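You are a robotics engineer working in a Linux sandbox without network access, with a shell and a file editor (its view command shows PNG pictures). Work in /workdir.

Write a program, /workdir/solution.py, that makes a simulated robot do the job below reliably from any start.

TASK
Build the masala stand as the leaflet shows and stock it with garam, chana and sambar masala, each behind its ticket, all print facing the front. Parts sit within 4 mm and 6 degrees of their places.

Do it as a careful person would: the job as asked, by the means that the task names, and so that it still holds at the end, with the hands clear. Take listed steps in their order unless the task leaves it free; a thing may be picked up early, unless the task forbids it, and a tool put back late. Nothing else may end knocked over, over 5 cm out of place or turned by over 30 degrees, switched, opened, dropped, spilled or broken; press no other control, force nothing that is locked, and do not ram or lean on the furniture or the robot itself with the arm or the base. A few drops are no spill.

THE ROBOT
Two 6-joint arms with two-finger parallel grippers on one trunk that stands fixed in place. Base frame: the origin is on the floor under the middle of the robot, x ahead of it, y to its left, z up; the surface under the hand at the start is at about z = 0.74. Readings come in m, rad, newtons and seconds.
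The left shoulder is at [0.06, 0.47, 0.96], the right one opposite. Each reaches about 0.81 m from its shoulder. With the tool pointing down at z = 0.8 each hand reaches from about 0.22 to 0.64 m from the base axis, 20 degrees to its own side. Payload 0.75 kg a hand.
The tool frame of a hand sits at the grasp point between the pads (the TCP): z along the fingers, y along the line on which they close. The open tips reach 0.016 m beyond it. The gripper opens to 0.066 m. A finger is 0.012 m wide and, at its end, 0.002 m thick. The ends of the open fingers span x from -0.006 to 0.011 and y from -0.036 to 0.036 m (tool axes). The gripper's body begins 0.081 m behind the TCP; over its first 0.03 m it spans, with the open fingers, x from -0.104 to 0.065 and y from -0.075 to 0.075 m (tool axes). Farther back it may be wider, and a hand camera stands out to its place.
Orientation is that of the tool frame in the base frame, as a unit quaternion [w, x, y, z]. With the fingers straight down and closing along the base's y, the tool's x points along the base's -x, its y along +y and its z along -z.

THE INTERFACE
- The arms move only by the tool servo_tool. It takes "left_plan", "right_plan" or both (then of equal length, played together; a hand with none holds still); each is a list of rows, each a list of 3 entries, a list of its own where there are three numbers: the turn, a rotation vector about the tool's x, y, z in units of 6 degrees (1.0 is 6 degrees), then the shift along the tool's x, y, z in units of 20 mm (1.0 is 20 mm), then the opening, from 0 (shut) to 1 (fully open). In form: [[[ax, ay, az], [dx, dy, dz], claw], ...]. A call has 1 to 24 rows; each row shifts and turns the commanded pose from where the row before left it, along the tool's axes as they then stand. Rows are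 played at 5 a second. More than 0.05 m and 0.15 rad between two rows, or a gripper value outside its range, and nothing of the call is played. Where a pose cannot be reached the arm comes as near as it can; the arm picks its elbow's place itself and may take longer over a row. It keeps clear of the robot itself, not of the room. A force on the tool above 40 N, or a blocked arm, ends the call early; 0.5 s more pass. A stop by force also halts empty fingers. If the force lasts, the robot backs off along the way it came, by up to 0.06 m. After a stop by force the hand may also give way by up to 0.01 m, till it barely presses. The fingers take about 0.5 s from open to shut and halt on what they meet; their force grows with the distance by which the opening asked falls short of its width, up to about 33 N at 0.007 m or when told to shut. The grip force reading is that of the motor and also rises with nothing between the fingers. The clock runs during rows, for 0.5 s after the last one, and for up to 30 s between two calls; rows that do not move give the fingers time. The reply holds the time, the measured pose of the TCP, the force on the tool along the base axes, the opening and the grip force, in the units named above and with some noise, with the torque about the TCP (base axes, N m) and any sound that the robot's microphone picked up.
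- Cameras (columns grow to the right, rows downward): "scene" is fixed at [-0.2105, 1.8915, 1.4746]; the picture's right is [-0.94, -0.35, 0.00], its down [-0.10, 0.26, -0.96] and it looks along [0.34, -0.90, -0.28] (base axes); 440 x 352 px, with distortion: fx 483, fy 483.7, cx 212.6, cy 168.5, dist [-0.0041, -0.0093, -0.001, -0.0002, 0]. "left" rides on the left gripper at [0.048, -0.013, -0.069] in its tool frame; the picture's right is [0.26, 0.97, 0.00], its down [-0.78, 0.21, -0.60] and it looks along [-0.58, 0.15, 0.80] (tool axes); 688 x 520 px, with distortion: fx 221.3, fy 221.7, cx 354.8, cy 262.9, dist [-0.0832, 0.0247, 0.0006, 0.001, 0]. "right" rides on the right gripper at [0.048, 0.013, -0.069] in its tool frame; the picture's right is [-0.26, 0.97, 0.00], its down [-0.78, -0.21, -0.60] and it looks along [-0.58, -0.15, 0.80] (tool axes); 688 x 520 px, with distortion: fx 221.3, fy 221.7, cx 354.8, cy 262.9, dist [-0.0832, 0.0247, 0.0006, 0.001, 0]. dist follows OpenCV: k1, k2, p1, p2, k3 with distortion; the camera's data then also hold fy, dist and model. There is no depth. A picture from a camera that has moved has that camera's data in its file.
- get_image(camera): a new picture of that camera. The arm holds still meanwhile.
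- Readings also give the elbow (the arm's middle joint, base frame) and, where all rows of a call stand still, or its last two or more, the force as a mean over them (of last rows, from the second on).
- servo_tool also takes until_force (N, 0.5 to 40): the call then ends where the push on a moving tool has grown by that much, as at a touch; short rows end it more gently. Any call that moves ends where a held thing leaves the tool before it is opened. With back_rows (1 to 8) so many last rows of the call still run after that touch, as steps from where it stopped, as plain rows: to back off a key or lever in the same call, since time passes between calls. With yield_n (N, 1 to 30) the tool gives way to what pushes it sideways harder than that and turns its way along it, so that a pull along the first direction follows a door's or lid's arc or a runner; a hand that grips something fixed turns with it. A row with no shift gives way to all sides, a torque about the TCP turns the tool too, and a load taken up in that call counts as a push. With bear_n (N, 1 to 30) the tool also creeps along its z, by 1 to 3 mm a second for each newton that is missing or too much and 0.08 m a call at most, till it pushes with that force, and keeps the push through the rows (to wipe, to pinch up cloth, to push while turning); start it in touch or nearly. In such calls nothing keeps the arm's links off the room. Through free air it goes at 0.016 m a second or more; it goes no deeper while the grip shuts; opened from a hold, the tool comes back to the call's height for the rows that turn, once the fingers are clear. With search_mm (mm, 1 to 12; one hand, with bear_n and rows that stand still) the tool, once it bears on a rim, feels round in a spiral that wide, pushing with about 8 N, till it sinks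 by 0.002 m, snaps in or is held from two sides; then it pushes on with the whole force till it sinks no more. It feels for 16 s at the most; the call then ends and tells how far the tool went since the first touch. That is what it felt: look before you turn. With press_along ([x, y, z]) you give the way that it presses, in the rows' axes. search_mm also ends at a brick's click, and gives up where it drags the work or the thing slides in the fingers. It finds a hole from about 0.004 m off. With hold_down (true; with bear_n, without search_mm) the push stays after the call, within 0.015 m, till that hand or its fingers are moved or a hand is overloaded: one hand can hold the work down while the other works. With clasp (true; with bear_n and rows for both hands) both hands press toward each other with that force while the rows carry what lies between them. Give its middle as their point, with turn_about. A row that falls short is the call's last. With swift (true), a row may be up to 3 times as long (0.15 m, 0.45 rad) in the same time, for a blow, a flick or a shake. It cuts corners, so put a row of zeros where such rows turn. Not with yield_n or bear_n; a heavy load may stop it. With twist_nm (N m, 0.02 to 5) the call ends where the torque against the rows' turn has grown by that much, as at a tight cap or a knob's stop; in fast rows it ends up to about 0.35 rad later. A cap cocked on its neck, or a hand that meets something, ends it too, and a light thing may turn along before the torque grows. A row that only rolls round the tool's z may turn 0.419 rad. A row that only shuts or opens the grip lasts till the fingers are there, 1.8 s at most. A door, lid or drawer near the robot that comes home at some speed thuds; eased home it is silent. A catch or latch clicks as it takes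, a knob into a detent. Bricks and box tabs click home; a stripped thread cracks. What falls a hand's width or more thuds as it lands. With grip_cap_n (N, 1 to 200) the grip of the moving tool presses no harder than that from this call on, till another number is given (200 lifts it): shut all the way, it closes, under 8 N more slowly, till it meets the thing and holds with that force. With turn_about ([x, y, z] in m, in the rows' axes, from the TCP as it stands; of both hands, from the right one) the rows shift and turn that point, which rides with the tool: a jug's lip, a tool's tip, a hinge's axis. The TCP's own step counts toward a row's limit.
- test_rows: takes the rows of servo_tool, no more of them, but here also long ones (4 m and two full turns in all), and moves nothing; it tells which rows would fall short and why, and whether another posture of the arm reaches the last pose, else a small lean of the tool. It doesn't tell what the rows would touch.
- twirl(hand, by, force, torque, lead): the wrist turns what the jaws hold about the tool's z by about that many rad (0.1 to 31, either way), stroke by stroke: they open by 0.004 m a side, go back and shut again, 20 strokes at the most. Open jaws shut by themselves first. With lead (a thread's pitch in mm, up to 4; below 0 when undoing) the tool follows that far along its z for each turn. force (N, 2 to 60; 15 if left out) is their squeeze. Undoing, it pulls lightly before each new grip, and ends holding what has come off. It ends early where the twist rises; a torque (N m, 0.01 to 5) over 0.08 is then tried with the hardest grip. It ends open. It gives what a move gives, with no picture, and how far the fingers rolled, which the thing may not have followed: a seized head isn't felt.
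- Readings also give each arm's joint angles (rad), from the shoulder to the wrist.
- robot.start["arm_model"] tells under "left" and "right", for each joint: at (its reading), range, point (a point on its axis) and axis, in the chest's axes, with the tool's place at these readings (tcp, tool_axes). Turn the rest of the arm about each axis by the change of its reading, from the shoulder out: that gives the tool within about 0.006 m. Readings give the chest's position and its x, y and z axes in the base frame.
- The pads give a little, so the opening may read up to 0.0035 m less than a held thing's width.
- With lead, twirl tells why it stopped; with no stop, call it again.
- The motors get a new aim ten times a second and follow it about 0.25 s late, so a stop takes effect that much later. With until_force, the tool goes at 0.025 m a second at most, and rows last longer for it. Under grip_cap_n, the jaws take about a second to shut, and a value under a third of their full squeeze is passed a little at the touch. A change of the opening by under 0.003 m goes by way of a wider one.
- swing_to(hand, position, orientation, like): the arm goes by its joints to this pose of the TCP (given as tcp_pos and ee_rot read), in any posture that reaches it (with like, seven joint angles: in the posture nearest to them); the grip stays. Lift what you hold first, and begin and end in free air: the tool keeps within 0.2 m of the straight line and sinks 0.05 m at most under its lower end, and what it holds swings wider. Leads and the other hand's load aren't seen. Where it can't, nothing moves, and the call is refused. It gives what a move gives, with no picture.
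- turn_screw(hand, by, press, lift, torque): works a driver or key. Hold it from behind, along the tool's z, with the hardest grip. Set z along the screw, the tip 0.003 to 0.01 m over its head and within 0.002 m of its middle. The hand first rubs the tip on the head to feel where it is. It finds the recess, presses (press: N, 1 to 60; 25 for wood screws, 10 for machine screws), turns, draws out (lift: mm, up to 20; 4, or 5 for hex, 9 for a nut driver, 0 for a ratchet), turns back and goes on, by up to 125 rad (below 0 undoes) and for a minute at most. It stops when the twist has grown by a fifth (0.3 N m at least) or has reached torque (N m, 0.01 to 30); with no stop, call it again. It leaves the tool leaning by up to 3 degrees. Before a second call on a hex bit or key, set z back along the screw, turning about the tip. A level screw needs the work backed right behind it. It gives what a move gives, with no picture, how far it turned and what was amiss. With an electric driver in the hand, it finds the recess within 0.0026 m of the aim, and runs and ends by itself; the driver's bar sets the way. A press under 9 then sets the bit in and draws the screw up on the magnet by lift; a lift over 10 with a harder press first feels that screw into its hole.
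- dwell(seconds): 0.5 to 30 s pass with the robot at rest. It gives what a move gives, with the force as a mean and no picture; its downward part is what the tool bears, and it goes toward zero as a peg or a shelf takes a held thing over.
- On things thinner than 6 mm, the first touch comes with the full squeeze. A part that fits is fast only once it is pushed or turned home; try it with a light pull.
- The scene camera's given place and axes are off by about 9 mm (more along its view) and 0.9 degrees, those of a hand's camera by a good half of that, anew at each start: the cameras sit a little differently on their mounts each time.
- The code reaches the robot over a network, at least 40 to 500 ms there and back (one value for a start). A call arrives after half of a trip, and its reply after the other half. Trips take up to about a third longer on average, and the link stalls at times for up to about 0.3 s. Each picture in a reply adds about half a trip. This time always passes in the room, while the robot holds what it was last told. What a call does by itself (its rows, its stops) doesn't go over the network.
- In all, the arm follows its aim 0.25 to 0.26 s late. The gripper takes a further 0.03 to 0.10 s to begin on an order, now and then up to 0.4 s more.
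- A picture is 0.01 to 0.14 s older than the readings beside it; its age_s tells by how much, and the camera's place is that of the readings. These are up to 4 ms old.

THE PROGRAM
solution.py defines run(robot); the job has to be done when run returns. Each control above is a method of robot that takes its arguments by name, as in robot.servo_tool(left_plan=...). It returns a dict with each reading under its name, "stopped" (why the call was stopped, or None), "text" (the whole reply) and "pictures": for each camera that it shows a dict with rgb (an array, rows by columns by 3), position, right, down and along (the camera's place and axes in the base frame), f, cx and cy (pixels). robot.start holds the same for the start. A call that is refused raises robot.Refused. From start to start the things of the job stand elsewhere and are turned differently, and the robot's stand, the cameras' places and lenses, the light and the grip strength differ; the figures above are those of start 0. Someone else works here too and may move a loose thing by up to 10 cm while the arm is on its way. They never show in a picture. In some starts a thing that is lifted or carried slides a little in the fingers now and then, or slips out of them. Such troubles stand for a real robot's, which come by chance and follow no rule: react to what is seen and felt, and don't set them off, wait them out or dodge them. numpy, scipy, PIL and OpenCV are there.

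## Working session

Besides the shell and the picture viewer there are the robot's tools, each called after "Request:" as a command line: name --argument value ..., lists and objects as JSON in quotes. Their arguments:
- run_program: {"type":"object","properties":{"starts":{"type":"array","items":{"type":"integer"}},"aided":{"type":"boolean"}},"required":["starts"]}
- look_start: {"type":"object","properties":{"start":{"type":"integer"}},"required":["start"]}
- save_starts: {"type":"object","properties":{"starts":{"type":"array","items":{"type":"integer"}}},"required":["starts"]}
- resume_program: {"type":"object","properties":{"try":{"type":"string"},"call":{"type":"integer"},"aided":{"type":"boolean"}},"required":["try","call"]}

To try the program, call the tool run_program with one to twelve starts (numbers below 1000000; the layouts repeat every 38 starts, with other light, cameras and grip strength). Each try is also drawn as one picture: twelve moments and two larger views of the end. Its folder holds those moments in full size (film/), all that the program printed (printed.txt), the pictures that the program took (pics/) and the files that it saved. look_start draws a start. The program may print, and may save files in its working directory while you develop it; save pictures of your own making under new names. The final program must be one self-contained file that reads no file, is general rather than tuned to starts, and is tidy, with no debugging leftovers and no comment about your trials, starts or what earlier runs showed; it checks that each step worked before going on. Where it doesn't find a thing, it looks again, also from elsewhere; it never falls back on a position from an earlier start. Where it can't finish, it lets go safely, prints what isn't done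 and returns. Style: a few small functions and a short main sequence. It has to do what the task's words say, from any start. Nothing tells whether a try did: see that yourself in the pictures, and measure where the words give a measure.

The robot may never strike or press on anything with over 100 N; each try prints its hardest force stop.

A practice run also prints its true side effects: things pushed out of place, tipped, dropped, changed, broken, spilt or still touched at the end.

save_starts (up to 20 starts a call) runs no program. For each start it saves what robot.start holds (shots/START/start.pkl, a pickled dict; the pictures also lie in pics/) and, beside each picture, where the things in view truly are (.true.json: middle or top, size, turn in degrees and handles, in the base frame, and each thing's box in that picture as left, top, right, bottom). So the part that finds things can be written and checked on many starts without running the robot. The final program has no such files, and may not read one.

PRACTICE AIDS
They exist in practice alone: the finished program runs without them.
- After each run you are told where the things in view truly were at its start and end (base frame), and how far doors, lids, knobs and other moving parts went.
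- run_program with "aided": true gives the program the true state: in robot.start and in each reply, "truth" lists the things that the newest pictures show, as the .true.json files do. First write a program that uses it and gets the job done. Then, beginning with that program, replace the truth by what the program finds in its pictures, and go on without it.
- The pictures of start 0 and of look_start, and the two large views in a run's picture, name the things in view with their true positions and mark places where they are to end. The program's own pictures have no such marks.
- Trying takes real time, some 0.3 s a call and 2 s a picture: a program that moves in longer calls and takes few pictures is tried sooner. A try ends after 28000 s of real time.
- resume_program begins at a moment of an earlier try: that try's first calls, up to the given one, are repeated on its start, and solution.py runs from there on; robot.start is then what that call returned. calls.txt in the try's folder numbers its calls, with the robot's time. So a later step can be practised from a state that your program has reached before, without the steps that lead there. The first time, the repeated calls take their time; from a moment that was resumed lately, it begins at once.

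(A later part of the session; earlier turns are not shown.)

```bash
cd /workdir; cat src/h_room.py src/i_plan.py
```

```text
# ---------------------------------------------------------------- the room and looking at it

WALL_VIEW = 0.55, 0.3, 1.2, 0, 65
REST = 0.30, 0.58, 1.15, 0, 0
SURVEY = [(0.30, 0.10, 1.06, 0, 0), (0.40, 0.16, 1.06, 75, 0), (0.47, 0.18, 1.06, -15, 10), (0.56, 0.36, 1.08, 0, 12),
          (0.54, 0.62, 1.08, -50, 5), (0.42, 0.44, 1.08, 0, -5), (0.30, 0.40, 1.08, 0, -5)]


class Room:
    """Both hands and everything that has been found."""

    def __init__(self, robot):
        self.hands = [Hand(robot, "left", 1), Hand(robot, "right", -1)]
        self.things = []
        self.base = self.table = None
        self.fixtures = [Thing("table", Shape(brick(900, 1900, 40, x=600, z=-40)), shift(z=TABLE)),
                         Thing("mast", Shape(brick(300, 130, 900, x=-70)), shift(z=TABLE))]

    def named(self, *names):
        return [thing for thing in self.things if thing.name in names]

    def other(self, hand):
        return self.hands[hand is self.hands[0]]

    def obstacles(self, hand, without=(), alone=False):
        """All that a hand must keep clear of; alone, without the other arm."""
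        things = [thing for thing in self.things if thing.carrier is not hand and thing not in without]
        return Obstacles(self.fixtures + things + ([] if alone else self.other(hand).body()))

    def travel(self, hand, q):
        """Takes a hand to these joint readings, after moving the other one out of its way."""
        other = self.other(hand)
        load = hand.held and (hand.held.shape, hand.held.local)
        near = Obstacles(other.body())
        if not other.held and min(near.gap(hand.solids(step, hand.width, load), 0.06) for step in hand.steps_to(hand.q, q, 0.05)) < 0.06:
            self.rest(other)
        stopped = hand.follow(hand.route(q, self.obstacles(hand)))
        hand.drift = np.eye(4)
        return stopped

    def stance(self, hand, x, y, z, heading, tilt):
        return hand.solve(aim(x, y * hand.side, z, heading * hand.side, tilt))

    def rest(self, hand):
        hand.follow(hand.route(self.stance(hand, *REST), self.obstacles(hand)))
        hand.drift = np.eye(4)


def viewpoint(hand, point, bearing, slope, distance, roll):
    """Joint readings at which the camera sees the point in the clear part of its picture, or None.

    It looks along the bearing (from the shoulder's), so far from straight down and rolled about its line of sight."""
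    bearing += np.arctan2(*(point - hand.shoulder)[1::-1]) / DEG
    pose = aim(*point, bearing, slope, roll) @ shift(z=-distance) @ turn(1, 12 * DEG) @ shift(*-hand.mount[:3, 3])
    q = hand.solve(pose)
    return q if hand.within_limits(q) else None


def calibrate_cameras(room):
    """Sees the fingers against the wall, to learn where each camera sits and what white is to it."""
    for hand in room.hands[::-1]:
        for lift in (0, 0.06, -0.04):
            room.travel(hand, room.stance(hand, *np.add(WALL_VIEW, (0, 0, lift, 0, 200 * abs(lift)))))
            views = []
            for opening in (FULL_WIDTH, 0.02):
                hand.grip(opening)
                views.append(hand.look())
            hand.mount, fit = fit_mount(hand, views)
            if fit > 0.7:
                break
        else:
            raise Trouble(f"the {hand.name} camera does not show the fingers")
        hand.white = np.float32(np.median(views[0].rgb[20:150].reshape(-1, 3), 0))
        hand.grip(0.002)


def base_views(room, hand, point):
    """Pictures of the base from differing postures of the arm."""
    views = []
    for bearing, steep, roll in ((0, 10, 0), (30, 20, 60), (-30, 20, -60), (0, 45, -30), (-15, 30, 80)):
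        options = itertools.product(range(steep, 66, 5), np.arange(0.26, 0.62, 0.03))
        for slope, distance in sorted(options, key=lambda option: option[1] + option[0] * 0.004):
            q = viewpoint(hand, point, bearing * hand.side, slope, distance, roll * hand.side)
            if q is not None and hand.true_pose(q)[2, 3] > 1.0:
                room.travel(hand, q)
                views.append(hand.look())
                break
    return views


def rough_base(views):
    """The middle of the broad maroon patch, and the way its sides run."""
    patch = cv2.GaussianBlur(votes(views, "maroon", 0.05), (0, 0), 2) > 0.6
    patch = cv2.morphologyEx(np.uint8(patch), cv2.MORPH_OPEN, cv2.getStructuringElement(cv2.MORPH_ELLIPSE, (25, 25)))
    if not patch.any():
        raise Trouble("the base is not to be seen")
    outline = max(cv2.findContours(patch, cv2.RETR_LIST, cv2.CHAIN_APPROX_SIMPLE)[0], key=cv2.contourArea)
    (column, row), _, angle = cv2.minAreaRect(outline)
    return planar(GRID_X[0] + row * CELL, GRID_Y[0] + column * CELL, -angle * DEG)


def calibrate_arms(room, views):
    """Finds the base, and from the way it shows in many pictures, the errors of both arms."""
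    pose = rough_base(views)
    base = Thing("base", BASE, pose)
    close = [view for hand in room.hands for view in base_views(room, hand, pose[:3, 3] + (0, 0, 0.04))]
    turns = np.array([-9, -6, -3, 0, 3, 6, 9]) * DEG
    for view, quarter in itertools.product(close, range(4)):
        fit, shown = lock_on(base, view, turns + quarter * np.pi / 2)
        if fit > 0.72:
            break
    base.local = planar(*shown[:2, 3], yaw_of(shown))
    locked = []
    for view in close:
        fit, shown = lock_on(base, view, turns)
        if fit > 0.72:
            view.slack = to_vector(inv(view.camera) @ base.pose @ inv(shown) @ view.camera)
            view.place()
            locked.append(view)
    if any(sum(view.arm is hand for view in locked) < 2 for hand in room.hands):
        raise Trouble("the base could not be measured")
    adjust(locked, {base: ON_TABLE}, radii=(3, 3, 2, 2, 1.5), arms=room.hands)
    for view in views + close:
        view.place()
    room.things.append(base)
    return close


def survey(room):
    """Looks over the whole table and lists what stands on it."""
    calibrate_cameras(room)
    views = []
    for hand in room.hands:
        for stance in SURVEY:
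            room.travel(hand, room.stance(hand, *stance))
            views.append(hand.look())
    views += calibrate_arms(room, views)
    for kind, count in {"other": 2, **dict.fromkeys(LANES, 3), "sign": 1, "rail": 1, **dict.fromkeys(RACKED, 1)}.items():
        discover(views, kind, room.things, count)
    adjust(views, {thing: FIXED if thing.carrier else ON_TABLE for thing in room.things}, radii=(3, 2, 1.5), arms=room.hands)
    return views


# ---------------------------------------------------------------- choosing grasps

PAD = shift(0.003, 0, 0.010)
BACK_OFF = shift(z=-0.05)
# Where on its broad face a part may be pinched (x and z in mm), and what speaks against that point.
PINCHES = {BOX: [(0, 95, 0), (-22, 95, 0.2), (22, 95, 0.2), (-25, 60, 0.6), (25, 60, 0.6), (-22, 15, 1), (22, 15, 1)],
           DIVIDER: [(62, 97, 0.1), (35, 86, 0), (5, 75, 0.6), (-35, 60, 1.2), (70, 50, 1.5), (-70, 30, 2), (0, 15, 1)],
           TICKET: [(0, 32, 0), (-16, 32, 0.6), (16, 32, 0.6), (-19, 12, 1), (19, 12, 1)],
           POST: [(0, 172, 0), (0, 140, 0.3), (0, 90, 0.8)],
           RAIL: [(0, 16, 0), (-20, 16, 0.8), (20, 16, 0.8), (0, 6, 1)],
           SIGN: [(0, 54, 0), (-20, 54, 1), (20, 54, 1), (0, 16, 1)]}
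TILTS = (0, 10, 20, 28, 35, 40, 45, 52, 60, 75, 90, 110, 135, 160)
MEETINGS = np.array([planar(x, y, yaw * DEG, z) @ turn(1, lean * DEG) for x in (0.28, 0.38) for y in (-0.12, 0, 0.12)
                     for z in (1.08, 1.16) for yaw in range(0, 360, 30) for lean in (0, -30, 30)])
LEAN_COST = 2 * np.abs(MEETINGS[:, 2, 0])
HANDOVER_COST = 3
ASKEW = (0, 10, -10, 20, -20, 28, -28, 35, -35)


def thickness(shape):
    return shape.high[1] - shape.low[1]


def pinch(x, z, tilt, flip):
    """The tool's pose on a part, with the pads at this point of its broad face."""
    return shift(x * MM, 0, z * MM) @ turn(1, (180 - tilt) * DEG) @ turn(2, flip * np.pi) @ inv(PAD)


def open_hand(shape, spare=0.024):
    return hand_shape(2 * round((thickness(shape) + spare) / MM / 2))


@functools.cache
def grasps_on(shape):
    """All tool poses at which the hand can hold a part, and what speaks against each."""
    part, found = Obstacles([Thing("part", shape, np.eye(4))]), []
    tilts = {sign * tilt for tilt in TILTS for sign in (1, -1)}
    for (x, z, cost), tilt, flip, quarter in itertools.product(PINCHES[shape], sorted(tilts), (0, 1), range(1 + (shape is POST))):
        pose = turn(2, quarter * np.pi / 2) @ pinch(x, z, tilt, flip)
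        inside = shape.gaps(apply(pose @ PAD, [(0, 0.4 * thickness(shape), -0.03)])).min() < 0
        if part.gap([(open_hand(shape), pose)]) > 0.006:
            found.append((pose, cost + abs(tilt) / 90 + inside))
    return tuple(map(np.array, zip(*found)))


class Station:
    """A pose at which a part is taken up or set down, to be reached from so far above."""

    def __init__(self, room, thing, pose, rise=0.04, askew=0):
        self.shape, self.pose, self.rise, self.askew = thing.shape, pose, rise, askew
        self.offset = PAD @ turn(0, askew * DEG) @ shift(z=abs(askew) * 0.1 * MM) @ inv(PAD)
        self.others = [other for other in room.things if other is not thing]
        self.obstacles = Obstacles(room.fixtures + self.others + [thing] * bool(askew))

    def strain(self, hand, grasps, spare=1.0):
        tools = self.pose @ grasps @ self.offset
        return hand.strain(np.array([tools, shift(z=self.rise) @ tools, tools @ BACK_OFF]), spare).max(0) + abs(self.askew) / 3

    def opening(self, grasp, least=0.003):
        """How wide the fingers can open here; 0 where the hand has no room."""
        tool = shift(z=0.009 * (self.shape is RAIL and self.pose[2, 3] > TABLE + 0.01)) @ self.pose @ grasp @ self.offset
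        if self.askew and Obstacles(self.others).gap([(self.shape, tool @ inv(grasp))]) < 0.004:
            return 0
        for spare in (0.028,) if self.askew else (0.024, 0.012):
            if all(self.obstacles.gap([(open_hand(self.shape, spare), pose)], 0.01) > least for pose in (tool, tool @ BACK_OFF)):
                return thickness(self.shape) + spare
        return 0


def meeting(room, thing, holds):
    """The best pose in the air at which both hands can have the part in these grasps, or None."""
    middle = shift(*-np.mean([(grasp @ PAD)[:3, 3] for grasp in holds.values()], 0))
    poses = MEETINGS @ middle
    costs = LEAN_COST + sum(hand.strain(np.array([poses @ grasp, poses @ grasp @ BACK_OFF])).max(0) for hand, grasp in holds.items())
    around = Obstacles(room.fixtures + [other for other in room.things if other is not thing])
    for k in np.argsort(costs)[:min(12, np.isfinite(costs).sum())]:
        left, right = (hand.solids(hand.solve(poses[k] @ holds[hand]), thickness(thing.shape) + 0.024) for hand in room.hands)
        if Obstacles([Thing("hand", *solid) for solid in left]).gap(right, 0.01) < 0.007:
            return None
        if around.gap([*left, *right, (thing.shape, poses[k])], 0.04) >= 0.04:
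            return poses[k]


def handover_costs(room, grasps):
    """For each grasp of the left hand and each of the right one, what it costs to pass the part between them."""
    pads = (grasps @ PAD)[:, :3, 3]
    poses = MEETINGS[:, None] @ np.array([shift(*-pad) for pad in pads]) @ grasps
    left, right = (np.float32(hand.strain(poses, 1.5) + LEAN_COST[:, None] / 2) for hand in room.hands)
    costs = np.array([(row[:, None] + right).min(0) for row in left.T]) + HANDOVER_COST
    backs = (grasps @ shift(z=-0.09))[:, :3, 3]
    apart = lambda points: np.linalg.norm(points[:, None] - points, axis=2)
    return np.where((apart(pads) > 0.025) & (apart(backs) > 0.125), costs + 0.2 / (apart(backs) + 0.01), np.inf)


Plan = collections.namedtuple("Plan", "cost thing source chain target")


def plan(room, thing, targets, handovers=2):
    """The cheapest chain of hands and grasps that takes a part from where it is to one of the target stations."""
    grasps, own = grasps_on(thing.shape)
    if thing.carrier in room.hands:
        grasps, own, sources = np.r_[grasps, [inv(thing.local)]], np.r_[own, 0], [None]
        held = np.arange(len(grasps)) == len(grasps) - 1
        starts = np.array([[np.where(held & (thing.carrier is hand), 0, np.inf) for hand in room.hands]])
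    else:
        sources = [Station(room, thing, thing.pose, askew=askew) for askew in (ASKEW if thing.shape is BOX else [0])]
        held = np.zeros(len(grasps), bool)
        starts = np.array([[source.strain(hand, grasps) + own / 2 for hand in room.hands] for source in sources])
    ends = np.array([[target.strain(hand, grasps, np.where(held, 0.4, 1)[:, None]) + own for hand in room.hands] for target in targets])
    passes = handover_costs(room, grasps) + (own[:, None] + own) / 2 if handovers else None
    fits = functools.cache(lambda station, k: station.opening(grasps[k], 0.001 if held[k] else 0.003))
    while True:
        values = [ends.min(0)]
        for _ in range(handovers):
            values.append(np.array([(passes + values[-1][1]).min(1), (passes.T + values[-1][0]).min(1)]))
        totals = starts.min(0) + values
        count, side, k = np.unravel_index(totals.argmin(), totals.shape)
        if np.isinf(totals.min()):
            return Plan(np.inf, thing, None, [], None)
        chain, first = [(side, k)], starts[:, side, k].argmin()
        for value in values[:count][::-1]:
            side, k = 1 - side, ((passes.T if side else passes)[k] + value[1 - side]).argmin()
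            chain.append((side, k))
        best = ends[:, side, k].argmin()
        pairs = [dict(pair) for pair in zip(chain, chain[1:])]
        if not fits(targets[best], k):
            ends[best, :, k] = np.inf
        elif sources[first] and not fits(sources[first], chain[0][1]):
            starts[first, :, chain[0][1]] = np.inf
        elif bad := next((pair for pair in pairs if meeting(room, thing, {room.hands[i]: grasps[pair[i]] for i in pair}) is None), None):
            passes[bad[0], bad[1]] = np.inf
        else:
            return Plan(totals.min(), thing, sources[first], [(room.hands[side], grasps[k]) for side, k in chain], targets[best])
```

```bash
cd /workdir; cat src/j_stand.py src/k_act.py src/y_dev.py; cat devrun.py
```

```text
# ---------------------------------------------------------------- the stand, and where it can be built

class Seat:
    """The place of one part on the base: its pose, how deep it goes in and from how high it is brought (mm)."""

    def __init__(self, name, shape, x, y, z, depth, rise, yaw=0):
        self.name, self.shape, self.depth, self.rise = name, shape, depth * MM, rise * MM
        self.local = planar(x * MM, y * MM, yaw * DEG, z * MM)
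        self.part = None

    def poses(self, base):
        """The poses that fill this seat equally well."""
        ways = {RAIL: 2, POST: 4}.get(self.shape, 1)
        return [base.pose @ self.local @ turn(2, 2 * np.pi * k / ways) for k in range(ways)]

    def stations(self, room, thing):
        return [Station(room, thing, pose, self.rise) for pose in self.poses(room.base)]

    def wrists(self):
        """Where, seen from the base, a wrist may be that holds the part over this seat."""
        x, z, _ = PINCHES[self.shape][0]
        tilt = 20 if self.shape is RAIL else 38
        tools = [turn(2, quarter * np.pi / 2 * (self.shape is POST)) @ pinch(x, z, sign * tilt, 0) for sign in (1, -1) for quarter in (0, 1)]
        return (shift(z=self.rise) @ self.local @ np.array(tools) @ shift(z=-HAND))[:, :3, 3]


def leaflet_steps():
    """The seats of each step, in the leaflet's order."""
    return [[Seat("divider", DIVIDER, x, 1, 10, 70, 85, 90) for x in SLOTS],
            [Seat("rail", RAIL, 0, -106, 16, 12, 35)],
            [Seat(name + " ticket", TICKET, x, -106, 22, 14, 30) for name, x in LANES.items()],
            *[[Seat(name, BOX, x, y, z, 8, 70) for name, x in LANES.items()] for y, z in ((-53.5, 22), (4.5, 47), (62, 72))],
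            [Seat("post", POST, x, 105, 55, 25, 45) for x in (-115, 115)],
            [Seat("sign", SIGN, 0, 105, 225, 15, 35)]]


def foresee(room, steps, thing, place):
    """The stations at which a part will be put on the stand, once the base is at this place."""
    later = copy.copy(room)
    later.base = Thing("base", BASE, planar(*place))
    later.things = [later.base]
    for step in steps:
        for seat in step:
            if seat.name == thing.name:
                return seat.stations(later, thing)
        later.things += [Thing(seat.name, seat.shape, seat.local, later.base) for seat in step]


def farthest(room, seat, places):
    """How far the nearer arm must stretch to fill a seat, with the base at each of these places (x, y, yaw)."""
    wrists = seat.wrists()
    flat = (places[:, 0] + 1j * places[:, 1])[:, None] + np.exp(1j * places[:, 2:]) * (wrists[:, 0] + 1j * wrists[:, 1])
    return np.min([np.hypot(np.abs(flat - complex(*hand.shoulder[:2])), wrists[:, 2] + TABLE - hand.shoulder[2]) for hand in room.hands], (0, 2))


def place_of(pose):
    return np.r_[pose[:2, 3], yaw_of(pose)]


# Walls of the base that can be pinched: x, y and z of their tops, their thickness (mm), and the way they run.
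WALLS = [(x, y, z, width, 0) for x in (-112, -70, -22, 22, 70, 112) for y, z, width in ((-83, 30, 14), (-24.5, 55, 13), (33.5, 80, 13))]
WALLS += [(x, 103, 80, 38, 0) for x in (-85, -22, 22, 85)]
WALLS += [(x, y, z, 18.6, 90) for x in (-150.7, 150.7) for y, z in ((-58, 30), (2, 55), (62, 80))]
MOVABLE = {"sign": 0.003, "rail": 0.003, **dict.fromkeys(LANES, 0.012)}
EASY_REACH = 0.555


def dragged(place, grip, moves, steps=12):
    """The places that the base passes through as its grip point is drawn along each of the moves."""
    point, yaw = complex(*place[:2]) + np.exp(1j * place[2]) * grip, np.full(len(moves), place[2])
    places = []
    for k in range(1, steps + 1):
        yaw = yaw + (np.conj(np.exp(1j * yaw) * grip) * moves / steps).imag / (0.2 ** 2 + abs(grip) ** 2)
        middle = point + moves * k / steps - np.exp(1j * yaw) * grip
        places.append(np.c_[middle.real, middle.imag, yaw])
    return np.array(places)


def base_gap(places, thing):
    """How near the base comes to a thing on the table, at each of these places."""
    low, high = thing.shape.low, thing.shape.high
    xs, ys = (np.linspace(low[k], high[k], int((high[k] - low[k]) / 0.02) + 2) for k in (0, 1))
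    outline = apply(thing.pose, [(x, y, 0) for x in xs for y in ys if x in xs[[0, -1]] or y in ys[[0, -1]]])
    local = np.complex64(outline[:, 0] + 1j * outline[:, 1] - (places[..., :1] + 1j * places[..., 1:2])) * np.exp(-1j * places[..., 2:])
    return np.maximum(np.abs(local.real) - BASE.high[0], np.abs(local.imag) - BASE.high[1]).min(-1)


def rate_pulls(room, seats, wall, movable):
    """Rates straight pulls at one wall: for each, the stretch that is left plus its drawbacks, its move and its way."""
    here = place_of(room.base.pose)
    moves = np.array([complex(x, y) for x in np.arange(-0.33, 0.01, 0.01) for y in np.arange(-0.1, 0.101, 0.01)])
    ways = dragged(here, complex(*wall[:2]) * MM, moves)
    stretch = np.max([farthest(room, seat, ways[-1]) for seat in seats], 0)
    front = ways[-1, :, 0] - np.abs(np.c_[np.cos(ways[-1, :, 2]), np.sin(ways[-1, :, 2])]) @ BASE.high[:2]
    keep = (front > room.table.pose[0, 3] + TABLE_TOP.low[0]) & (stretch < max(farthest(room, seat, here[None])[0] for seat in seats) + 1e-6)
    moves, ways, costs = moves[keep], ways[:, keep], np.maximum(stretch[keep], EASY_REACH) + 0.05 * stretch[keep] + 0.01 * np.abs(moves[keep])
    for thing in room.things:
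        now = base_gap(here, thing)
        if thing is not room.base and not thing.carrier and now < 0.2:
            gaps = base_gap(ways, thing).min(0)
            crowding = np.where(gaps < min(0.006, now - 0.002), np.inf, 0.4 * (min(0.025, now) - gaps).clip(0))
            costs += np.minimum(crowding, movable.get(thing.name, np.inf))
    return costs, moves, ways


def wall_grasps(wall):
    x, y, z, _, yaw = wall
    seat = planar(x * MM, y * MM, yaw * DEG, z * MM)
    return np.array([seat @ pinch(0, abs(tilt) / 14 - 2, tilt, flip) for tilt in (-38, -28, -15, 0, 15, 28, 38) for flip in (0, 1)])


def choose_pull(room, seats):
    """The pull that best brings the base within reach: hand, wall, grasp, the base's way and what is in that way."""
    options = []
    for wall in WALLS:
        costs, _, ways = rate_pulls(room, seats, wall, MOVABLE)
        grasps = wall_grasps(wall)
        for k in np.argsort(costs)[:min(40, np.isfinite(costs).sum())]:
            poses = np.array([room.base.pose, shift(z=0.05) @ room.base.pose, planar(*ways[5, k]), planar(*ways[-1, k])])
            for hand in room.hands:
                strain = hand.strain(poses[:, None] @ grasps).max(0)
                options += [(costs[k] + 0.002 * strain[j], hand, wall, grasps[j], ways[:, k]) for j in np.flatnonzero(np.isfinite(strain))]
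    for _, hand, wall, grasp, way in sorted(options, key=lambda option: option[0])[:300]:
        loose = [thing for thing in room.named(*MOVABLE) if base_gap(way, thing).min() < min(0.008, base_gap(place_of(room.base.pose), thing) - 0.002)]
        around = room.obstacles(hand, [room.base, *loose], alone=True)
        shape = hand_shape(2 * round(wall[3] / 2) + 20)
        if Obstacles([room.base]).gap([(shape, shift(z=0.004) @ room.base.pose @ grasp)]) > 0 and \
                all(around.gap([(shape, pose @ grasp)]) > 0.008 for pose in [room.base.pose] + [planar(*place) for place in way]):
            return hand, wall, grasp, way, loose
    raise Trouble("the base cannot be pulled within reach")


def parking(room, thing, way, goals):
    """Free spots on the table, off the base's way, from which a part can be taken on to its goals; best first."""
    low, high = thing.shape.low, thing.shape.high
    spots = np.array([planar(x, y, yaw * DEG) for x in np.arange(0.24, 0.7, 0.02) for y in np.arange(-0.8, 0.8, 0.015) for yaw in range(0, 180, 15)])
    outline = np.array([(x, y, 0, 1) for x in np.linspace(low[0], high[0], int(high[0] / 0.015) + 2) for y in (low[1], high[1])]).T
    points = np.swapaxes(spots @ outline, 1, 2)
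    gaps = 0.01 + (TABLE_TOP.high[:2] - np.abs(points @ inv(room.table.pose).T)[..., :2]).min((1, 2))
    others = [(other.shape, other.pose) for other in room.things if other is not thing and not other.carrier]
    for shape, pose in others + [(BASE, planar(*place)) for place in way[::-3]]:
        local = (points @ inv(pose).T)[..., :2]
        gaps = np.minimum(gaps, np.maximum(local - shape.high[:2], shape.low[:2] - local).max(2).min(1))
        spots, points, gaps = (values[gaps > 0.015] for values in (spots, points, gaps))
    best = np.argsort(-gaps.clip(0, 0.06) + 0.02 * np.abs(spots[:, 0, 3] - 0.42))[:600]
    spots, gaps = np.r_[spots[best], spots[best] @ turn(2, np.pi)], np.tile(gaps[best], 2)
    grasps, own = grasps_on(thing.shape)
    grasps = grasps[own < 0.8]
    here = Station(room, thing, thing.pose)
    blocked = [[0 if goal.opening(grasp) else np.inf for grasp in grasps] for goal in goals]
    there, onward = [], []
    for hand in room.hands:
        strain = hand.strain(spots[:, None] @ grasps)
        there.append((strain + here.strain(hand, grasps)).min(1))
        onward.append((strain + np.add([goal.strain(hand, grasps) for goal in goals], blocked).min(0)).min(1))
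    costs = np.min(there, 0).clip(0, 8) + np.min(onward, 0).clip(0, 6) - 80 * gaps.clip(0, 0.06)
    return spots[np.argsort(costs)]


# ---------------------------------------------------------------- handling parts

ADRIFT = spread(2.5, 2.5, 0.5, 0.5)
IN_GRIP = np.r_[0.003, 0.0005, 0.003, np.array([0.7, 3, 0.7]) * DEG]
IN_RACK = spread(0.5, 0.1, 0.7, 0.5)
COARSE = (8, 6, 4, 3, 2, 1.5)


def observe(room, hand, spreads=None):
    """Takes a picture; the things that stand still tell where the hand is, then the named ones and its load are fitted."""
    view = hand.look()
    scene = room.things + room.other(hand).body()
    still = [thing for thing in room.things if thing.carrier not in room.hands and thing.name != "leaflet"]
    near = {thing: FIXED for thing in still if np.linalg.norm(thing.pose[:3, 3] - view.camera[:3, 3]) < 0.6}
    hits = adjust([view], near | (spreads or {}), scene, COARSE, ADRIFT)
    hand.learn(view)
    if hand.held:
        hits |= adjust([view], {hand.held: IN_GRIP}, scene, COARSE, FIXED)
    note("observe", view=view, room=room, hits=hits)
    return hits


def leeway(thing):
    """What may have shifted about a part that rests somewhere."""
    if not thing.carrier:
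        return {thing: ON_TABLE}
    return {thing: IN_RACK} | leeway(thing.carrier)


def take(hand, thing):
    """Shuts the fingers on a part, which they bring into their middle."""
    hand.grip(0)
    if abs(hand.width + 0.001 - thickness(thing.shape)) > 0.003:
        raise Trouble(f"the fingers did not close on the {thing.name} (opening {hand.width / MM:.0f} mm)")
    local = inv(hand.pose) @ thing.pose
    if thing.shape is POST and abs(local[1, 0]) > abs(local[1, 1]):
        local = local @ turn(2, np.pi / 2)
    normal = local[:3, 1] * np.sign(local[1, 1])
    straight = PAD @ from_vector(np.r_[0, 0, 0, Rotation.align_vectors([(0, 1, 0)], [normal])[0].as_rotvec()]) @ inv(PAD) @ local
    thing.carrier, thing.local, hand.held = hand, shift(y=-straight[1, 3]) @ straight, thing


def climb(room, hand, tool, load, least):
    """How far above this tool pose the hand gets its load clear of what is around, as far as it can reach up."""
    around = room.obstacles(hand, [load[0]], alone=True)
    rise = least
    while rise < 0.16 and around.gap([(load[0].shape, shift(z=rise) @ tool @ load[1])]) < 0.025 \
            and np.isfinite(hand.strain(shift(z=rise + 0.01) @ tool, 0.5)):
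        rise += 0.01
    return rise


def pick(room, hand, thing, station, grasp):
    hand.grip(station.opening(grasp))
    tool = lambda: thing.pose @ grasp @ station.offset
    room.travel(hand, hand.solve(tool() @ BACK_OFF))
    hits = observe(room, hand, leeway(thing))
    if share(hits[thing]) < 0.4:
        raise Trouble(f"the {thing.name} is not where it was")
    hand.glide(tool())
    hand.glide(tool())
    observe(room, hand, leeway(thing))
    note("at grasp", error=to_vector(inv(tool()) @ hand.pose))
    take(hand, thing)
    hand.glide(shift(z=climb(room, hand, hand.pose, (thing, thing.local), station.rise)) @ hand.pose)
    before = thing.local
    observe(room, hand)
    note("lifted", error=to_vector(inv(thing.pivot) @ inv(before) @ thing.local @ thing.pivot))


def hover(room, hand, goal, height, tolerance):
    """Brings the held part over its goal, by sight."""
    thing = hand.held
    for _ in range(4):
        hand.glide(shift(z=height) @ goal() @ inv(thing.local))
        observe(room, hand)
        error = to_vector(inv(shift(z=height) @ goal()) @ thing.pose)
        note("hover", error=error)
        if np.abs(error[:2]).max() < tolerance:
            return


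def let_go(room, hand, opening, carrier):
    thing = hand.held
    thing.put(thing.pose, carrier)
    hand.grip(opening)
    hand.held = None
    hand.glide(hand.pose @ BACK_OFF)


def set_down(room, hand, station):
    """Stands the held part on the table."""
    thing = hand.held
    tool = station.pose @ inv(thing.local)
    opening = station.opening(inv(thing.local), 0)
    room.travel(hand, hand.solve(shift(z=climb(room, hand, tool, (thing, thing.local), station.rise)) @ tool))
    observe(room, hand)
    hover(room, hand, lambda: station.pose, 0.015, 0.003)
    hand.glide(shift(z=-0.004) @ station.pose @ inv(thing.local), 0.005, free=False)
    note("down", error=to_vector(inv(station.pose) @ thing.pose))
    let_go(room, hand, opening, None)
    thing.local = planar(*place_of(thing.pose))
    observe(room, hand, leeway(thing))
    note("set", error=to_vector(inv(station.pose) @ thing.pose))


def hand_over(room, giver, grasp):
    """Passes the held part to the other hand, which takes it in this grasp."""
    thing, taker = giver.held, room.other(giver)
    pose = meeting(room, thing, {giver: inv(thing.local), taker: grasp})
    room.travel(giver, giver.solve(pose @ inv(thing.local)))
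    observe(room, giver)
    taker.grip(thickness(thing.shape) + 0.024)
    room.travel(taker, taker.solve(thing.pose @ grasp @ BACK_OFF))
    for last in (BACK_OFF, np.eye(4), np.eye(4)):
        taker.glide(thing.pose @ grasp @ last)
        view = taker.look()
        hits = adjust([view], {thing: FIXED}, room.things + giver.body(), COARSE, ADRIFT)
        taker.learn(view)
        note("meet", view=view, room=room, hits=hits, error=to_vector(inv(thing.pose @ grasp @ last) @ taker.pose))
    take(taker, thing)
    giver.grip(thickness(thing.shape) + 0.024)
    giver.held = None
    giver.glide(giver.pose @ BACK_OFF)
    before = thing.local
    observe(room, taker)
    note("taken over", error=to_vector(inv(thing.pivot) @ inv(before) @ thing.local @ thing.pivot))


def bring(room, things, stations):
    """Gets one of these parts into a hand that can set it on one of its stations; returns hand and station."""
    for _ in range(5):
        things = [thing for thing in things if thing.carrier in room.hands] or things
        best = min((plan(room, thing, stations(thing)) for thing in things), key=lambda option: option.cost)
        if not best.chain:
            break
        note("plan " + best.thing.name + " " + "".join(hand.name[0] for hand, _ in best.chain), chain=best.chain)
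        hand, grasp = best.chain[0]
        if best.source:
            pick(room, hand, best.thing, best.source, grasp)
        elif len(best.chain) > 1:
            hand_over(room, hand, best.chain[1][1])
        else:
            return hand, best.target
    raise Trouble(f"no way is found to bring the {things[0].name}")


def pull(room, hand, wall, grasp, way):
    """Pinches a wall of the base and slides the base along the way."""
    base = room.base
    hand.grip(wall[3] * MM + 0.02)
    room.travel(hand, hand.solve(shift(z=0.05) @ base.pose @ grasp))
    for height in (0.05, 0.012):
        hand.glide(shift(z=height) @ base.pose @ grasp)
        observe(room, hand, leeway(base))
    hand.glide(shift(z=-0.004) @ base.pose @ grasp, 0.004, free=False)
    note("at wall", error=to_vector(inv(base.pose @ grasp) @ hand.pose))
    hand.grip(0)
    note("pinched")
    lag = np.zeros(3)
    for place in [*way[1::2], way[-1]]:
        goal = planar(*place) @ grasp
        start = hand.pose
        hand.glide(shift(*lag) @ shift(z=-0.003) @ goal, 0.006, free=False)
        base.local = planar(*place_of(hand.pose @ inv(start) @ base.pose))
        observe(room, hand, leeway(base))
        note("pulled", error=to_vector(inv(planar(*place)) @ base.pose))
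        note("grip", error=to_vector(inv(base.pose @ grasp) @ hand.pose))
    hand.glide(hand.pose, free=False)
    hand.grip(wall[3] * MM + 0.02)
    hand.glide(shift(z=0.05) @ hand.pose)
    observe(room, hand, leeway(base))


def note(*words, **more):
    NOTE(*words, **more)


def NOTE(*words, **more):
    pass
"""dev wrapper: records every call, so that runs can be replayed offline"""
import pickle,time,numpy as np,traceback
np.set_printoptions(precision=1,suppress=True,linewidth=200)
class Rec:
    def __init__(s,robot): s._r=robot;s.start=robot.start;s.Refused=robot.Refused;s.log=[('start',{},robot.start)]
    def __getattr__(s,n):
        def call(**k):
            r=getattr(s._r,n)(**k);s.log.append((n,k,r));return r
        return call
    def truth(s): return next(r['truth'] for n,k,r in s.log[::-1] if r.get('truth'))
    def save(s,name='calls.pkl'): pickle.dump(s.log,open(name,'wb'))
def dump(room,name,**more):
    rs=[h.robot for h in room.hands]
    for h in room.hands: h.robot=None
    for v in more.get('views',[]):
        for k in('edge_distance','hsv','smooth'): v.__dict__.pop(k,None)
    pickle.dump(dict(room=room,**more),open(name,'wb'))
    for h,r in zip(room.hands,rs): h.robot=r
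def against(room,truth):
    """errors against truth after removing the planar gauge"""
    P=np.array([t['centre'][:2] for t in truth]);A=np.array([t.pose[:2,3] for t in room.things]);Q=A[np.linalg.norm(P[:,None]-A,axis=2).argmin(1)]
    p,q=P-P.mean(0),Q-Q.mean(0);a=np.arctan2((q[:,0]*p[:,1]-q[:,1]*p[:,0]).sum(),(p*q).sum());R=np.array([[np.cos(a),-np.sin(a)],[np.sin(a),np.cos(a)]])
    return 'gauge %s %.1f mrad, worst %.1f mm'%((P.mean(0)-Q.mean(0))*1e3,a*1e3,np.linalg.norm(q@R.T-p,axis=1).max()*1e3)
def load(path,robot):
    d=pickle.load(open('/workdir/runs/'+path,'rb'))
    for h in d['room'].hands: h.robot=robot
    return d
import core,cv2,os
from core import MM,DEG
def watch(room,quiet=()):
    """prints notes, saves overlays"""
    import dv;n=[0];t0=time.time()
    def NOTE(what,view=None,hits=None,error=None,chain=None,**k):
        s=f'{len(room.hands[0].robot.log)-1:3d} {what}'
        if view is not None:
            n[0]+=1;cv2.imwrite(f'o{n[0]:03d}.jpg',dv.overlay(view,room.things,1,False,6)[::-1,::-1,::-1])
            d=core.to_vector(core.inv(view.arm.true_pose(view.q))@view.arm.pose)*1e3
            s+=f' o{n[0]} {view.arm.name[0]} drift {d.round().astype(int)}'
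            if hits: s+=' '+' '.join(f'{t.name[:4]}{"*"*(t.carrier in room.hands)}:{core.share(h):.2f}/{len(h)}' for t,h in hits.items() if t.carrier in room.hands or t.name=='base' or len(h)>40 and core.share(h)<.5)
        if error is not None: s+=f' {error[:3]*1e3} {error[3:]/DEG}'
        if chain: s+=' '+' '.join(f'({(g@core.PAD)[0,3]*1e3:.0f},{(g@core.PAD)[2,3]*1e3:.0f},{np.degrees(np.arccos(-g[2,2])):.0f},cam{"up" if g[2,0]>0 else "dn"})' for h,g in chain)
        if view is None and not chain: s+=' '+' '.join(f'{h.name[0]}:w{h.width*1e3:.1f} F{h.force.round().astype(int)}' for h in room.hands if h.held or h.opening==0)
        print(s,flush=True)
    core.NOTE=NOTE
def resume_survey(s,robot):
    import dv;d=dv.redone.__wrapped__(s) if hasattr(dv.redone,'__wrapped__') else dv.redone(s);room=d['room'];dv.furnish(room,s)
    for h in room.hands: h.robot=robot;h.drift=np.eye(4)
    return room
def keep(room,name):
    rs=[h.robot for h in room.hands]
    for h in room.hands: h.robot=None;h.reply=None
    names={id(v):k for k,v in vars(core).items() if isinstance(v,core.Shape)}
    class P(pickle.Pickler):
        def persistent_id(s,o): return names.get(id(o)) if isinstance(o,core.Shape) else None
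    P(open(name+'.pkl','wb')).dump(room);print('KEPT',name,'at',len(rs[0].log)-1,flush=True)
    for h,r in zip(room.hands,rs): h.robot=r
def fetch(path,robot):
    class U(pickle.Unpickler):
        def persistent_load(s,k): return getattr(core,k)
    room=U(open('/workdir/runs/'+path+'.pkl','rb')).load()
    for h in room.hands: h.robot=robot
    return room
```

```bash
cd /workdir; cat dv.py; cat t24.py; cat fake.py; cat mont.py; cat runs/021_start6/printed.txt | tail -70; tail -5 runs/021_start6/calls.txt; ls runs/021_start6 | head -50
```

```text
from core import *
import pickle,glob,time,re
from mont import mont
np.set_printoptions(precision=1,suppress=True,linewidth=200)
def shots(run,s):
    L=pickle.load(open(f'/workdir/runs/{run:03d}_start{s}/log.pkl','rb'));out=[];truth={}
    for e in L:
        for t in (e['r'].get('truth') or []): truth.setdefault((t['name'],tuple(np.round(t['centre'],2))),t)
        if e['kind']=='pic': out.append((e['h'],e['r']['pictures'][e['h']],r[e['h']+'_grip_width']))
        else: r=e['r']
    return out,list(truth.values())
def tpose(t): return planar(t['centre'][0],t['centre'][1],t['yaw']*DEG,t['foot_top_z'][0])
def dots(im,uv,c,scale=1,r=12):
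    for u in uv: cv2.circle(im,tuple(np.round(((u+.5)*scale-.5)*16).clip(-1e5,1e5).astype(int)),r,c,-1,cv2.LINE_AA,4)
def overlay(v,things,scale=1,mask=True,spacing=3):
    im=v.rgb.copy()
    if mask: im[v.free==0]=im[v.free==0]//2+np.uint8([0,0,70])
    im=cv2.resize(im,None,fx=scale,fy=scale,interpolation=cv2.INTER_CUBIC)
    for k,t in enumerate(things):
        P,_=v.edge_points(t,things,spacing/scale);dots(im,v.project(P),[(0,255,255),(0,255,0),(255,255,255),(255,0,255)][k%4],scale)
    return im
def calibrated(run,s,verbose=False):
  S,truth=shots(run,s)
  base=Thing('base',BASE,tpose([t for t in truth if 'base' in t['name']][0]));T0=base.pose.copy();arms=[];good=[];allv=[];walls=[]
  for h,side in (('left',1),('right',-1)):
    a=Arm(h,side);arms.append(a);W=[View(a,p,w) for hh,p,w in [x for x in S if x[0]==h][:2]];a.mount,g=fit_mount(a,W);walls.append(W)
    V=[View(a,p,w) for hh,p,w in S if hh==h][2:];allv+=V
    for v in V:
        sh,P=lock_on(base,v,[d*DEG for d in (-8,-4,0,4,8)])
        if sh>.75:
            v.slack=to_vector(inv(v.camera)@base.pose@inv(P)@v.camera);v.place();good.append(v)
  r=adjust(good,{base:np.array([1e-4,1e-4,1e-7,1e-7,1e-7,.005])},arms=arms,radii=(3,3,2,2,1.5,1.5))
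  for v in allv: v.place();v.__dict__.pop('edge_distance',None)
  return arms,allv,base,truth,walls
def surveyed(s):
    d=pickle.load(open(sorted(glob.glob(f'/workdir/runs/*_start{s}/survey.pkl'))[-1],'rb'))
    for h in d['room'].hands: h.__dict__.setdefault('way',np.zeros(6))
    return d
COL=dict(garam=(255,60,60),chana=(255,220,0),sambar=(0,220,0),other=(150,100,255),base=(200,110,110),sign=(255,160,0),rail=(255,255,200))
def chart(things,title='',k=330,extra=(),table=None):
    im=np.zeros((int(.8*k),int(1.7*k),3),np.uint8)
    px=lambda P:np.c_[(.85-P[:,1])*k,(.95-P[:,0])*k].round().astype(np.int32)
    for y in(.47,-.47): cv2.circle(im,tuple(px(np.array([[.06,y]]))[0].tolist()),int(.6*k),(50,50,90),1)
    if table is not None: cv2.polylines(im,[px(np.array([(table[0][i],table[1][j]) for i,j in((0,0),(0,1),(1,1),(1,0))]))],True,(120,120,120))
    for t in [*things,*extra]:
        c=(0,255,255) if t in extra else COL.get(t.name,(200,160,100));cv2.polylines(im,[cv2.convexHull(px(apply(t.pose,t.shape.corners)))],True,c)
        if t.name in('base','sign',*LANES): cv2.polylines(im,[px(apply(t.pose,[(0,t.shape.low[1],0),(0,t.shape.low[1]-.015,0)]))],False,c)
    cv2.putText(im,str(title),(5,18),0,.55,(255,255,255));return im

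SH={'base':BASE,'divider':DIVIDER,'ticket':TICKET,'post':POST,**{k:v[0] for k,v in KINDS.items()}}
def things_of(s):
    T=[]
    for n,l,c in pickle.load(open(f'/workdir/rooms/{s}.pkl','rb'))['things']: T.append(Thing(n,SH[n],l,None if c is None else T[c]))
    return T
def redone(s):
    d=surveyed(s);r=pickle.load(open(f'/workdir/rooms/{s}.pkl','rb'));d['room'].things=things_of(s)
    for h,g in zip(d['room'].hands,r['hands']): h.errors=g.errors
    for v,k in zip(d['views'],r['slack']): v.slack=k;v.drift=np.eye(4);v.place()
    return d
def planroom(s):
    from fake import Fake
    room=Room(Fake(s));room.things=things_of(s);room.base=room.things[0];r=pickle.load(open(f'/workdir/rooms/{s}.pkl','rb'))
    for h,g in zip(room.hands,r['hands']): h.errors,h.mount,h.white=g.errors,g.mount,g.white
    furnish(room,s);return room
def furnish(room,s):
    room.base=room.things[0];room.table=Thing('table',TABLE_TOP,pickle.load(open('/workdir/rooms/tables.pkl','rb'))[s]);room.things.append(Thing('leaflet',LEAFLET,room.table.pose@shift(.13,.395,0)))
    for t,n in zip(sorted(room.named('ticket'),key=lambda t:t.pose[0,3]),('sambar','garam','chana')): t.name=n+' ticket'
from dv import *
import sys
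ims=[]
for s in map(int,sys.argv[2:]):
    room=planroom(s);steps=leaflet_steps();seats=sum(steps,[]);t0=time.time();F=lambda:max(farthest(room,x,place_of(room.base.pose)[None])[0] for x in seats)
    msg=f'{s}: {F():.3f}';extra=[]
    for n in range(3):
        try: hand,wall,grasp,way,loose=choose_pull(room,seats)
        except Trouble as e: msg+=' NO PULL';break
        f=F();old=room.base.pose;room.base.local=planar(*way[-1])
        if f-F()<.008: room.base.local=old;break
        msg+=f' -> {F():.3f} {hand.name[0]} {wall[:2]} {[t.name for t in loose]}'
        for t in loose:
            seat=next(x for x in seats if x.name==t.name);room.base.local=planar(*way[-1]);goals=[Station(room,t,p,seat.rise) for p in seat.poses(room.base)];room.base.local=old
            spots=parking(room,t,way,goals);extra.append(Thing(t.name,t.shape,t.pose))
            c,chain,tg=plan(room,t,Station(room,t,t.pose,.04),[Station(room,t,p,.04) for p in spots[:20]])
            msg+=f' park{len(spots)}:'+(''.join(h.name[0] for h,g in chain) or 'FAIL')
            if tg: t.local=tg.pose
        room.base.local=planar(*way[-1]);extra.append(Thing('base',BASE,old))
        if F()<EASY_REACH+.015: break
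    ims.append(chart(room.things,s,k=220,extra=extra+[room.table]));msg+=f' ({time.time()-t0:.0f}s) |';t0=time.time()
    for step in steps:
        for seat in sorted(step,key=lambda x:-farthest(room,x,place_of(room.base.pose)[None])[0]):
            opts=[(*plan(room,t,Station(room,t,t.pose,.04),[Station(room,t,p,seat.rise) for p in seat.poses(room.base)]),t) for t in room.named(seat.name) if t.carrier is not room.base]
            c,chain,tg,t=min(opts,key=lambda o:o[0])
            if not chain: msg+=f' [{seat.name} {t.pose[:2,3]*1e3}]'
            else: msg+=' '+''.join(h.name[0] for h,g in chain)
            t.put(seat.poses(room.base)[0],room.base)
        msg+=','
    print(msg,f'({time.time()-t0:.0f}s)',flush=True)
mont(ims,sys.argv[1],4,1,False)
from dv import *
class Fake:
    class Refused(Exception): pass
    def __init__(s,start=0):
        s.start=pickle.load(open(f'/workdir/shots/{start}/start.pkl','rb'));s.T={};s.w={'left':.066,'right':.066};s.rows=0
        for h in s.w:
            T=shift(*s.start[h+'_tcp_pos']);T[:3,:3]=Rotation.from_quat(np.roll(s.start[h+'_ee_rot'],-1)).as_matrix();s.T[h]=T
    def servo_tool(s,**k):
        for h in s.w:
            for a,d,g in k.get(h+'_plan',[]):
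                assert np.linalg.norm(a)*6*DEG<=.15 and np.linalg.norm(d)*.02<=.05 and 0<=g<=1
                s.T[h]=s.T[h]@from_vector(np.r_[np.array(d)*.02,np.array(a)*6*DEG]);s.w[h]=g*.066;s.rows+=1
        r={'stopped':None}
        for h in s.w: r.update({h+'_tcp_pos':s.T[h][:3,3],h+'_ee_rot':np.roll(Rotation.from_matrix(s.T[h][:3,:3]).as_quat(),1),h+'_grip_width':s.w[h],h+'_wrist_force':[0,0,0]})
        return r
if __name__=='__main__':
    r=Fake();room=Room(r)
    for h in room.hands[::-1]: room.travel(h,room.stance(h,*WALL_VIEW))
    for h in room.hands:
        for st in SURVEY:
            q=room.stance(h,*st);t=time.time();n=r.rows;room.travel(h,q);print(h.name,h.within_limits(q),q.round(2).tolist(),r.rows-n,round(time.time()-t,2))
    Hand.look=lambda s:print(s.name,s.pose[:3,3].round(2).tolist(),s.q.round(2).tolist(),r.rows)
    for p in ((.55,0,.78),(.72,-.24,.78)):
      for h in room.hands: base_views(room,h,np.array(p))
import sys,glob
from PIL import Image,ImageDraw
def mont(files,out,cols=3,scale=1.0,rot=True,crop=None):
    ims=[]
    for f in files:
        im=Image.open(f).convert('RGB') if isinstance(f,str) else Image.fromarray(f)
        if rot: im=im.rotate(180)
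        if crop: im=im.crop(crop)
        im=im.resize((int(im.width*scale),int(im.height*scale)),Image.LANCZOS)
        if isinstance(f,str): ImageDraw.Draw(im).text((3,3),f.split('/')[-1],fill=(0,255,255))
        ims.append(im)
    w,h=max(i.width for i in ims),max(i.height for i in ims);W=Image.new('RGB',(w*min(cols,len(ims)),h*((len(ims)+cols-1)//cols)))
    for i,im in enumerate(ims): W.paste(im,(i%cols*w,i//cols*h))
    W.save(out)
if __name__=='__main__':
    mont(sys.argv[3:],'v/a.png',int(sys.argv[1]),float(sys.argv[2]))
  0 plan sign r (0,54,0,camup)
  3 observe o1 r drift [ 1  0  0  4  0 -2] base:0.79/310
  6 observe o2 r drift [ 0  0  0  3  1 -2] base:0.76/202
  6 at grasp [-0.9  0.9  0.3] [ 0.1  0.2 -0.2] 
  9 observe o3 r drift [ 1  0  0  3 -1 -3] base:0.80/276 sign*:0.87/93
  9 lifted [ 0.7 -0.4 -0.2] [ 0.2  0.8 -0.5] r:w23.7 F[ 0 -1 -5]
  9 plan sign r (-2,53,1,camup)
 12 observe o4 r drift [ 1  1  0 -1  4  5] sign*:0.84/100
 14 observe o5 r drift [ 2  0  0 -2  5  7] base:0.00/0 sign*:0.85/100
 14 hover [ 4.5 -3.4 -2.4] [-0.8 -1.4 -0. ] r:w23.7 F[1 0 0]
 16 observe o6 r drift [ 3  0  0 -3  5 10] base:0.00/0 sign*:0.77/101
 16 hover [ 4.5 -2.4 -5. ] [-0.5 -0.  -0.2] r:w23.7 F[ 6 -3 -4]
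 18 observe o7 r drift [ 3  0 -1 -2  3 11] sign*:0.80/98
 18 hover [ 4.5  0.7 -1.8] [0.  0.2 0.1] r:w23.7 F[-1  0 -6]
 20 observe o8 r drift [ 3  0 -1 -1  1 11] sign*:0.77/98
 20 hover [2.9 0.8 1. ] [0.3 0.6 0.3] r:w23.7 F[-5  1 -2]
 21 down [-1.1  1.7  0.5] [0.4 0.5 0.2] r:w23.7 F[-6  1  3]
 24 observe o9 r drift [ 2  1  0 -1  6 10] 
 24 set [-3.1 -0.2  0. ] [0.  0.  0.2] 
 24 plan rail l (0,16,0,camup)
 28 observe o10 l drift [ 0  1  1  0 -4  2] base:0.59/69
 31 observe o11 l drift [ 0  0  1  1 -4 -2] base:0.52/18
 31 at grasp [-0.3  0.2  2.6] [ 0.1 -0.2  0.3] 
 34 observe o12 l drift [-1  0  0  4  0 -3] base:0.80/61 rail*:0.93/232
 34 lifted [ 0.3  0.  -0. ] [-0.1  0.1  0.3] l:w23.3 F[ 0 -1 -4]
 34 plan rail l (-0,14,0,camdn)
 37 observe o13 l drift [  0   2  -1  -1 -10  -1] rail*:0.94/232
 39 observe o14 l drift [ -1   2  -1  -3 -12   4] rail*:0.94/231
 39 hover [ 1.5  4.6 -1.5] [ 0.8 -0.3 -1. ] l:w23.3 F[0 1 1]
 41 observe o15 l drift [ -1   2  -1  -5 -10   5] rail*:0.94/235
 41 hover [ 0.4  1.6 -1.2] [ 0.1  0.3 -0.3] l:w23.3 F[-4 -1  0]
 42 down [-2.4  0.1  0.3] [-0.   0.6 -0. ] l:w23.3 F[-6 -1  7]
 45 observe o16 l drift [-1  1  1  3 -9  5] 
 45 set [-1.9  0.6  0. ] [-0.  -0.  -0.2] 
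KEPT parked at 45
 50 observe o17 r drift [-1  0  0  2 -1 -3] base:0.96/454
 52 observe o18 r drift [-1  0  0  1  0 -4] base:0.91/403 gara:0.49/56
 53 at wall [-2.3 -1.3  0.8] [ 0.3 -0.7 -0.4] 
 54 pinched r:w13.9 F[-5 -3  7]
 56 observe o19 r drift [-1 -1  1  2  0 -4] base:0.92/318
 56 pulled [ 5.2 15.9  0. ] [-0.   0.   1.4] r:w13.6 F[18  6 -4]
 56 grip [-2.3  0.3  0.4] [ 2.3 -0.8  0.5] r:w13.6 F[18  6 -4]
 58 observe o20 r drift [-1 -1  1  2  0 -3] base:0.88/319
 58 pulled [ 8.9 19.8  0. ] [-0.   0.   0.6] r:w13.6 F[16  3 -4]
 58 grip [-2.2  0.3  0. ] [ 2.3 -0.8  0.3] r:w13.6 F[16  3 -4]
 60 observe o21 r drift [ 0 -1  0  2 -1 -3] base:0.90/312
 60 pulled [10.2 22.6 -0. ] [-0.  -0.  -0.5] r:w13.5 F[16  0 -1]
 60 grip [-2.1  0.4 -0.5] [ 2.1 -1.  -0.1] r:w13.5 F[16  0 -1]
 62 observe o22 r drift [ 1 -2  0  1 -1 -7] base:0.91/310
 62 pulled [10.6 22.5  0. ] [ 0.  -0.  -1.3] r:w13.5 F[15  1 -4]
 62 grip [-2.1  0.3 -1. ] [ 1.6 -0.9 -0.5] r:w13.5 F[15  1 -4]
 64 observe o23 r drift [  2  -2   0   1   0 -10] base:0.91/315
 64 pulled [10.9 25.1 -0. ] [-0.  -0.  -1.5] r:w13.5 F[16  0 -1]
 64 grip [-2.1  0.4 -1.4] [ 1.9 -1.  -0.5] r:w13.5 F[16  0 -1]
 66 observe o24 r drift [  2  -3   0   1   0 -11] base:0.91/313
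 66 pulled [ 8.  25.1 -0. ] [-0.  -0.  -2.2] r:w13.5 F[15 -2  0]
 66 grip [-2.2  0.3 -1.9] [ 1.6 -1.2 -0.6] r:w13.5 F[15 -2  0]
 68 observe o25 r drift [  3  -3   0   0   0 -14] base:0.88/324
 68 pulled [ 8.1 21.5 -0. ] [-0.  -0.  -2.1] r:w13.7 F[14 -1 -2]
 68 grip [-2.2  0.2 -2. ] [ 1.3 -1.1 -0.9] r:w13.7 F[14 -1 -2]
 72 observe o26 r drift [  3  -2   0  -1  -1 -12] base:0.94/463
KEPT pulled at 72
133 251.5 s get_image
134 252.8 s servo_tool
135 254.2 s servo_tool
136 256.1 s servo_tool
137 256.2 s get_image
calls.txt
film
film.png
o001.jpg
o002.jpg
o003.jpg
o004.jpg
o005.jpg
o006.jpg
o007.jpg
o008.jpg
o009.jpg
o010.jpg
o011.jpg
o012.jpg
o013.jpg
o014.jpg
o015.jpg
o016.jpg
o017.jpg
o018.jpg
o019.jpg
o020.jpg
o021.jpg
o022.jpg
o023.jpg
o024.jpg
o025.jpg
o026.jpg
parked.pkl
pics
printed.txt
pulled.pkl
solution.py
```

```bash
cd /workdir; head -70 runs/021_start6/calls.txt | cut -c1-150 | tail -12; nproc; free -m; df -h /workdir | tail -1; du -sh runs
```

```text
59 126.9 s servo_tool
60 127.1 s get_image
61 132.6 s servo_tool
62 134.0 s servo_tool
63 134.2 s get_image
64 138.8 s servo_tool
65 138.9 s get_image
66 143.1 s servo_tool
67 147.0 s servo_tool
68 147.1 s get_image
69 149.3 s servo_tool
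70 150.3 s servo_tool
2
               total        used        free      shared  buff/cache   available
Mem:            3984         319        3643          13         242        3665
Swap:              0           0           0
/dev/vda        252G  3.8G   78G   5% /
2.3G	runs
```

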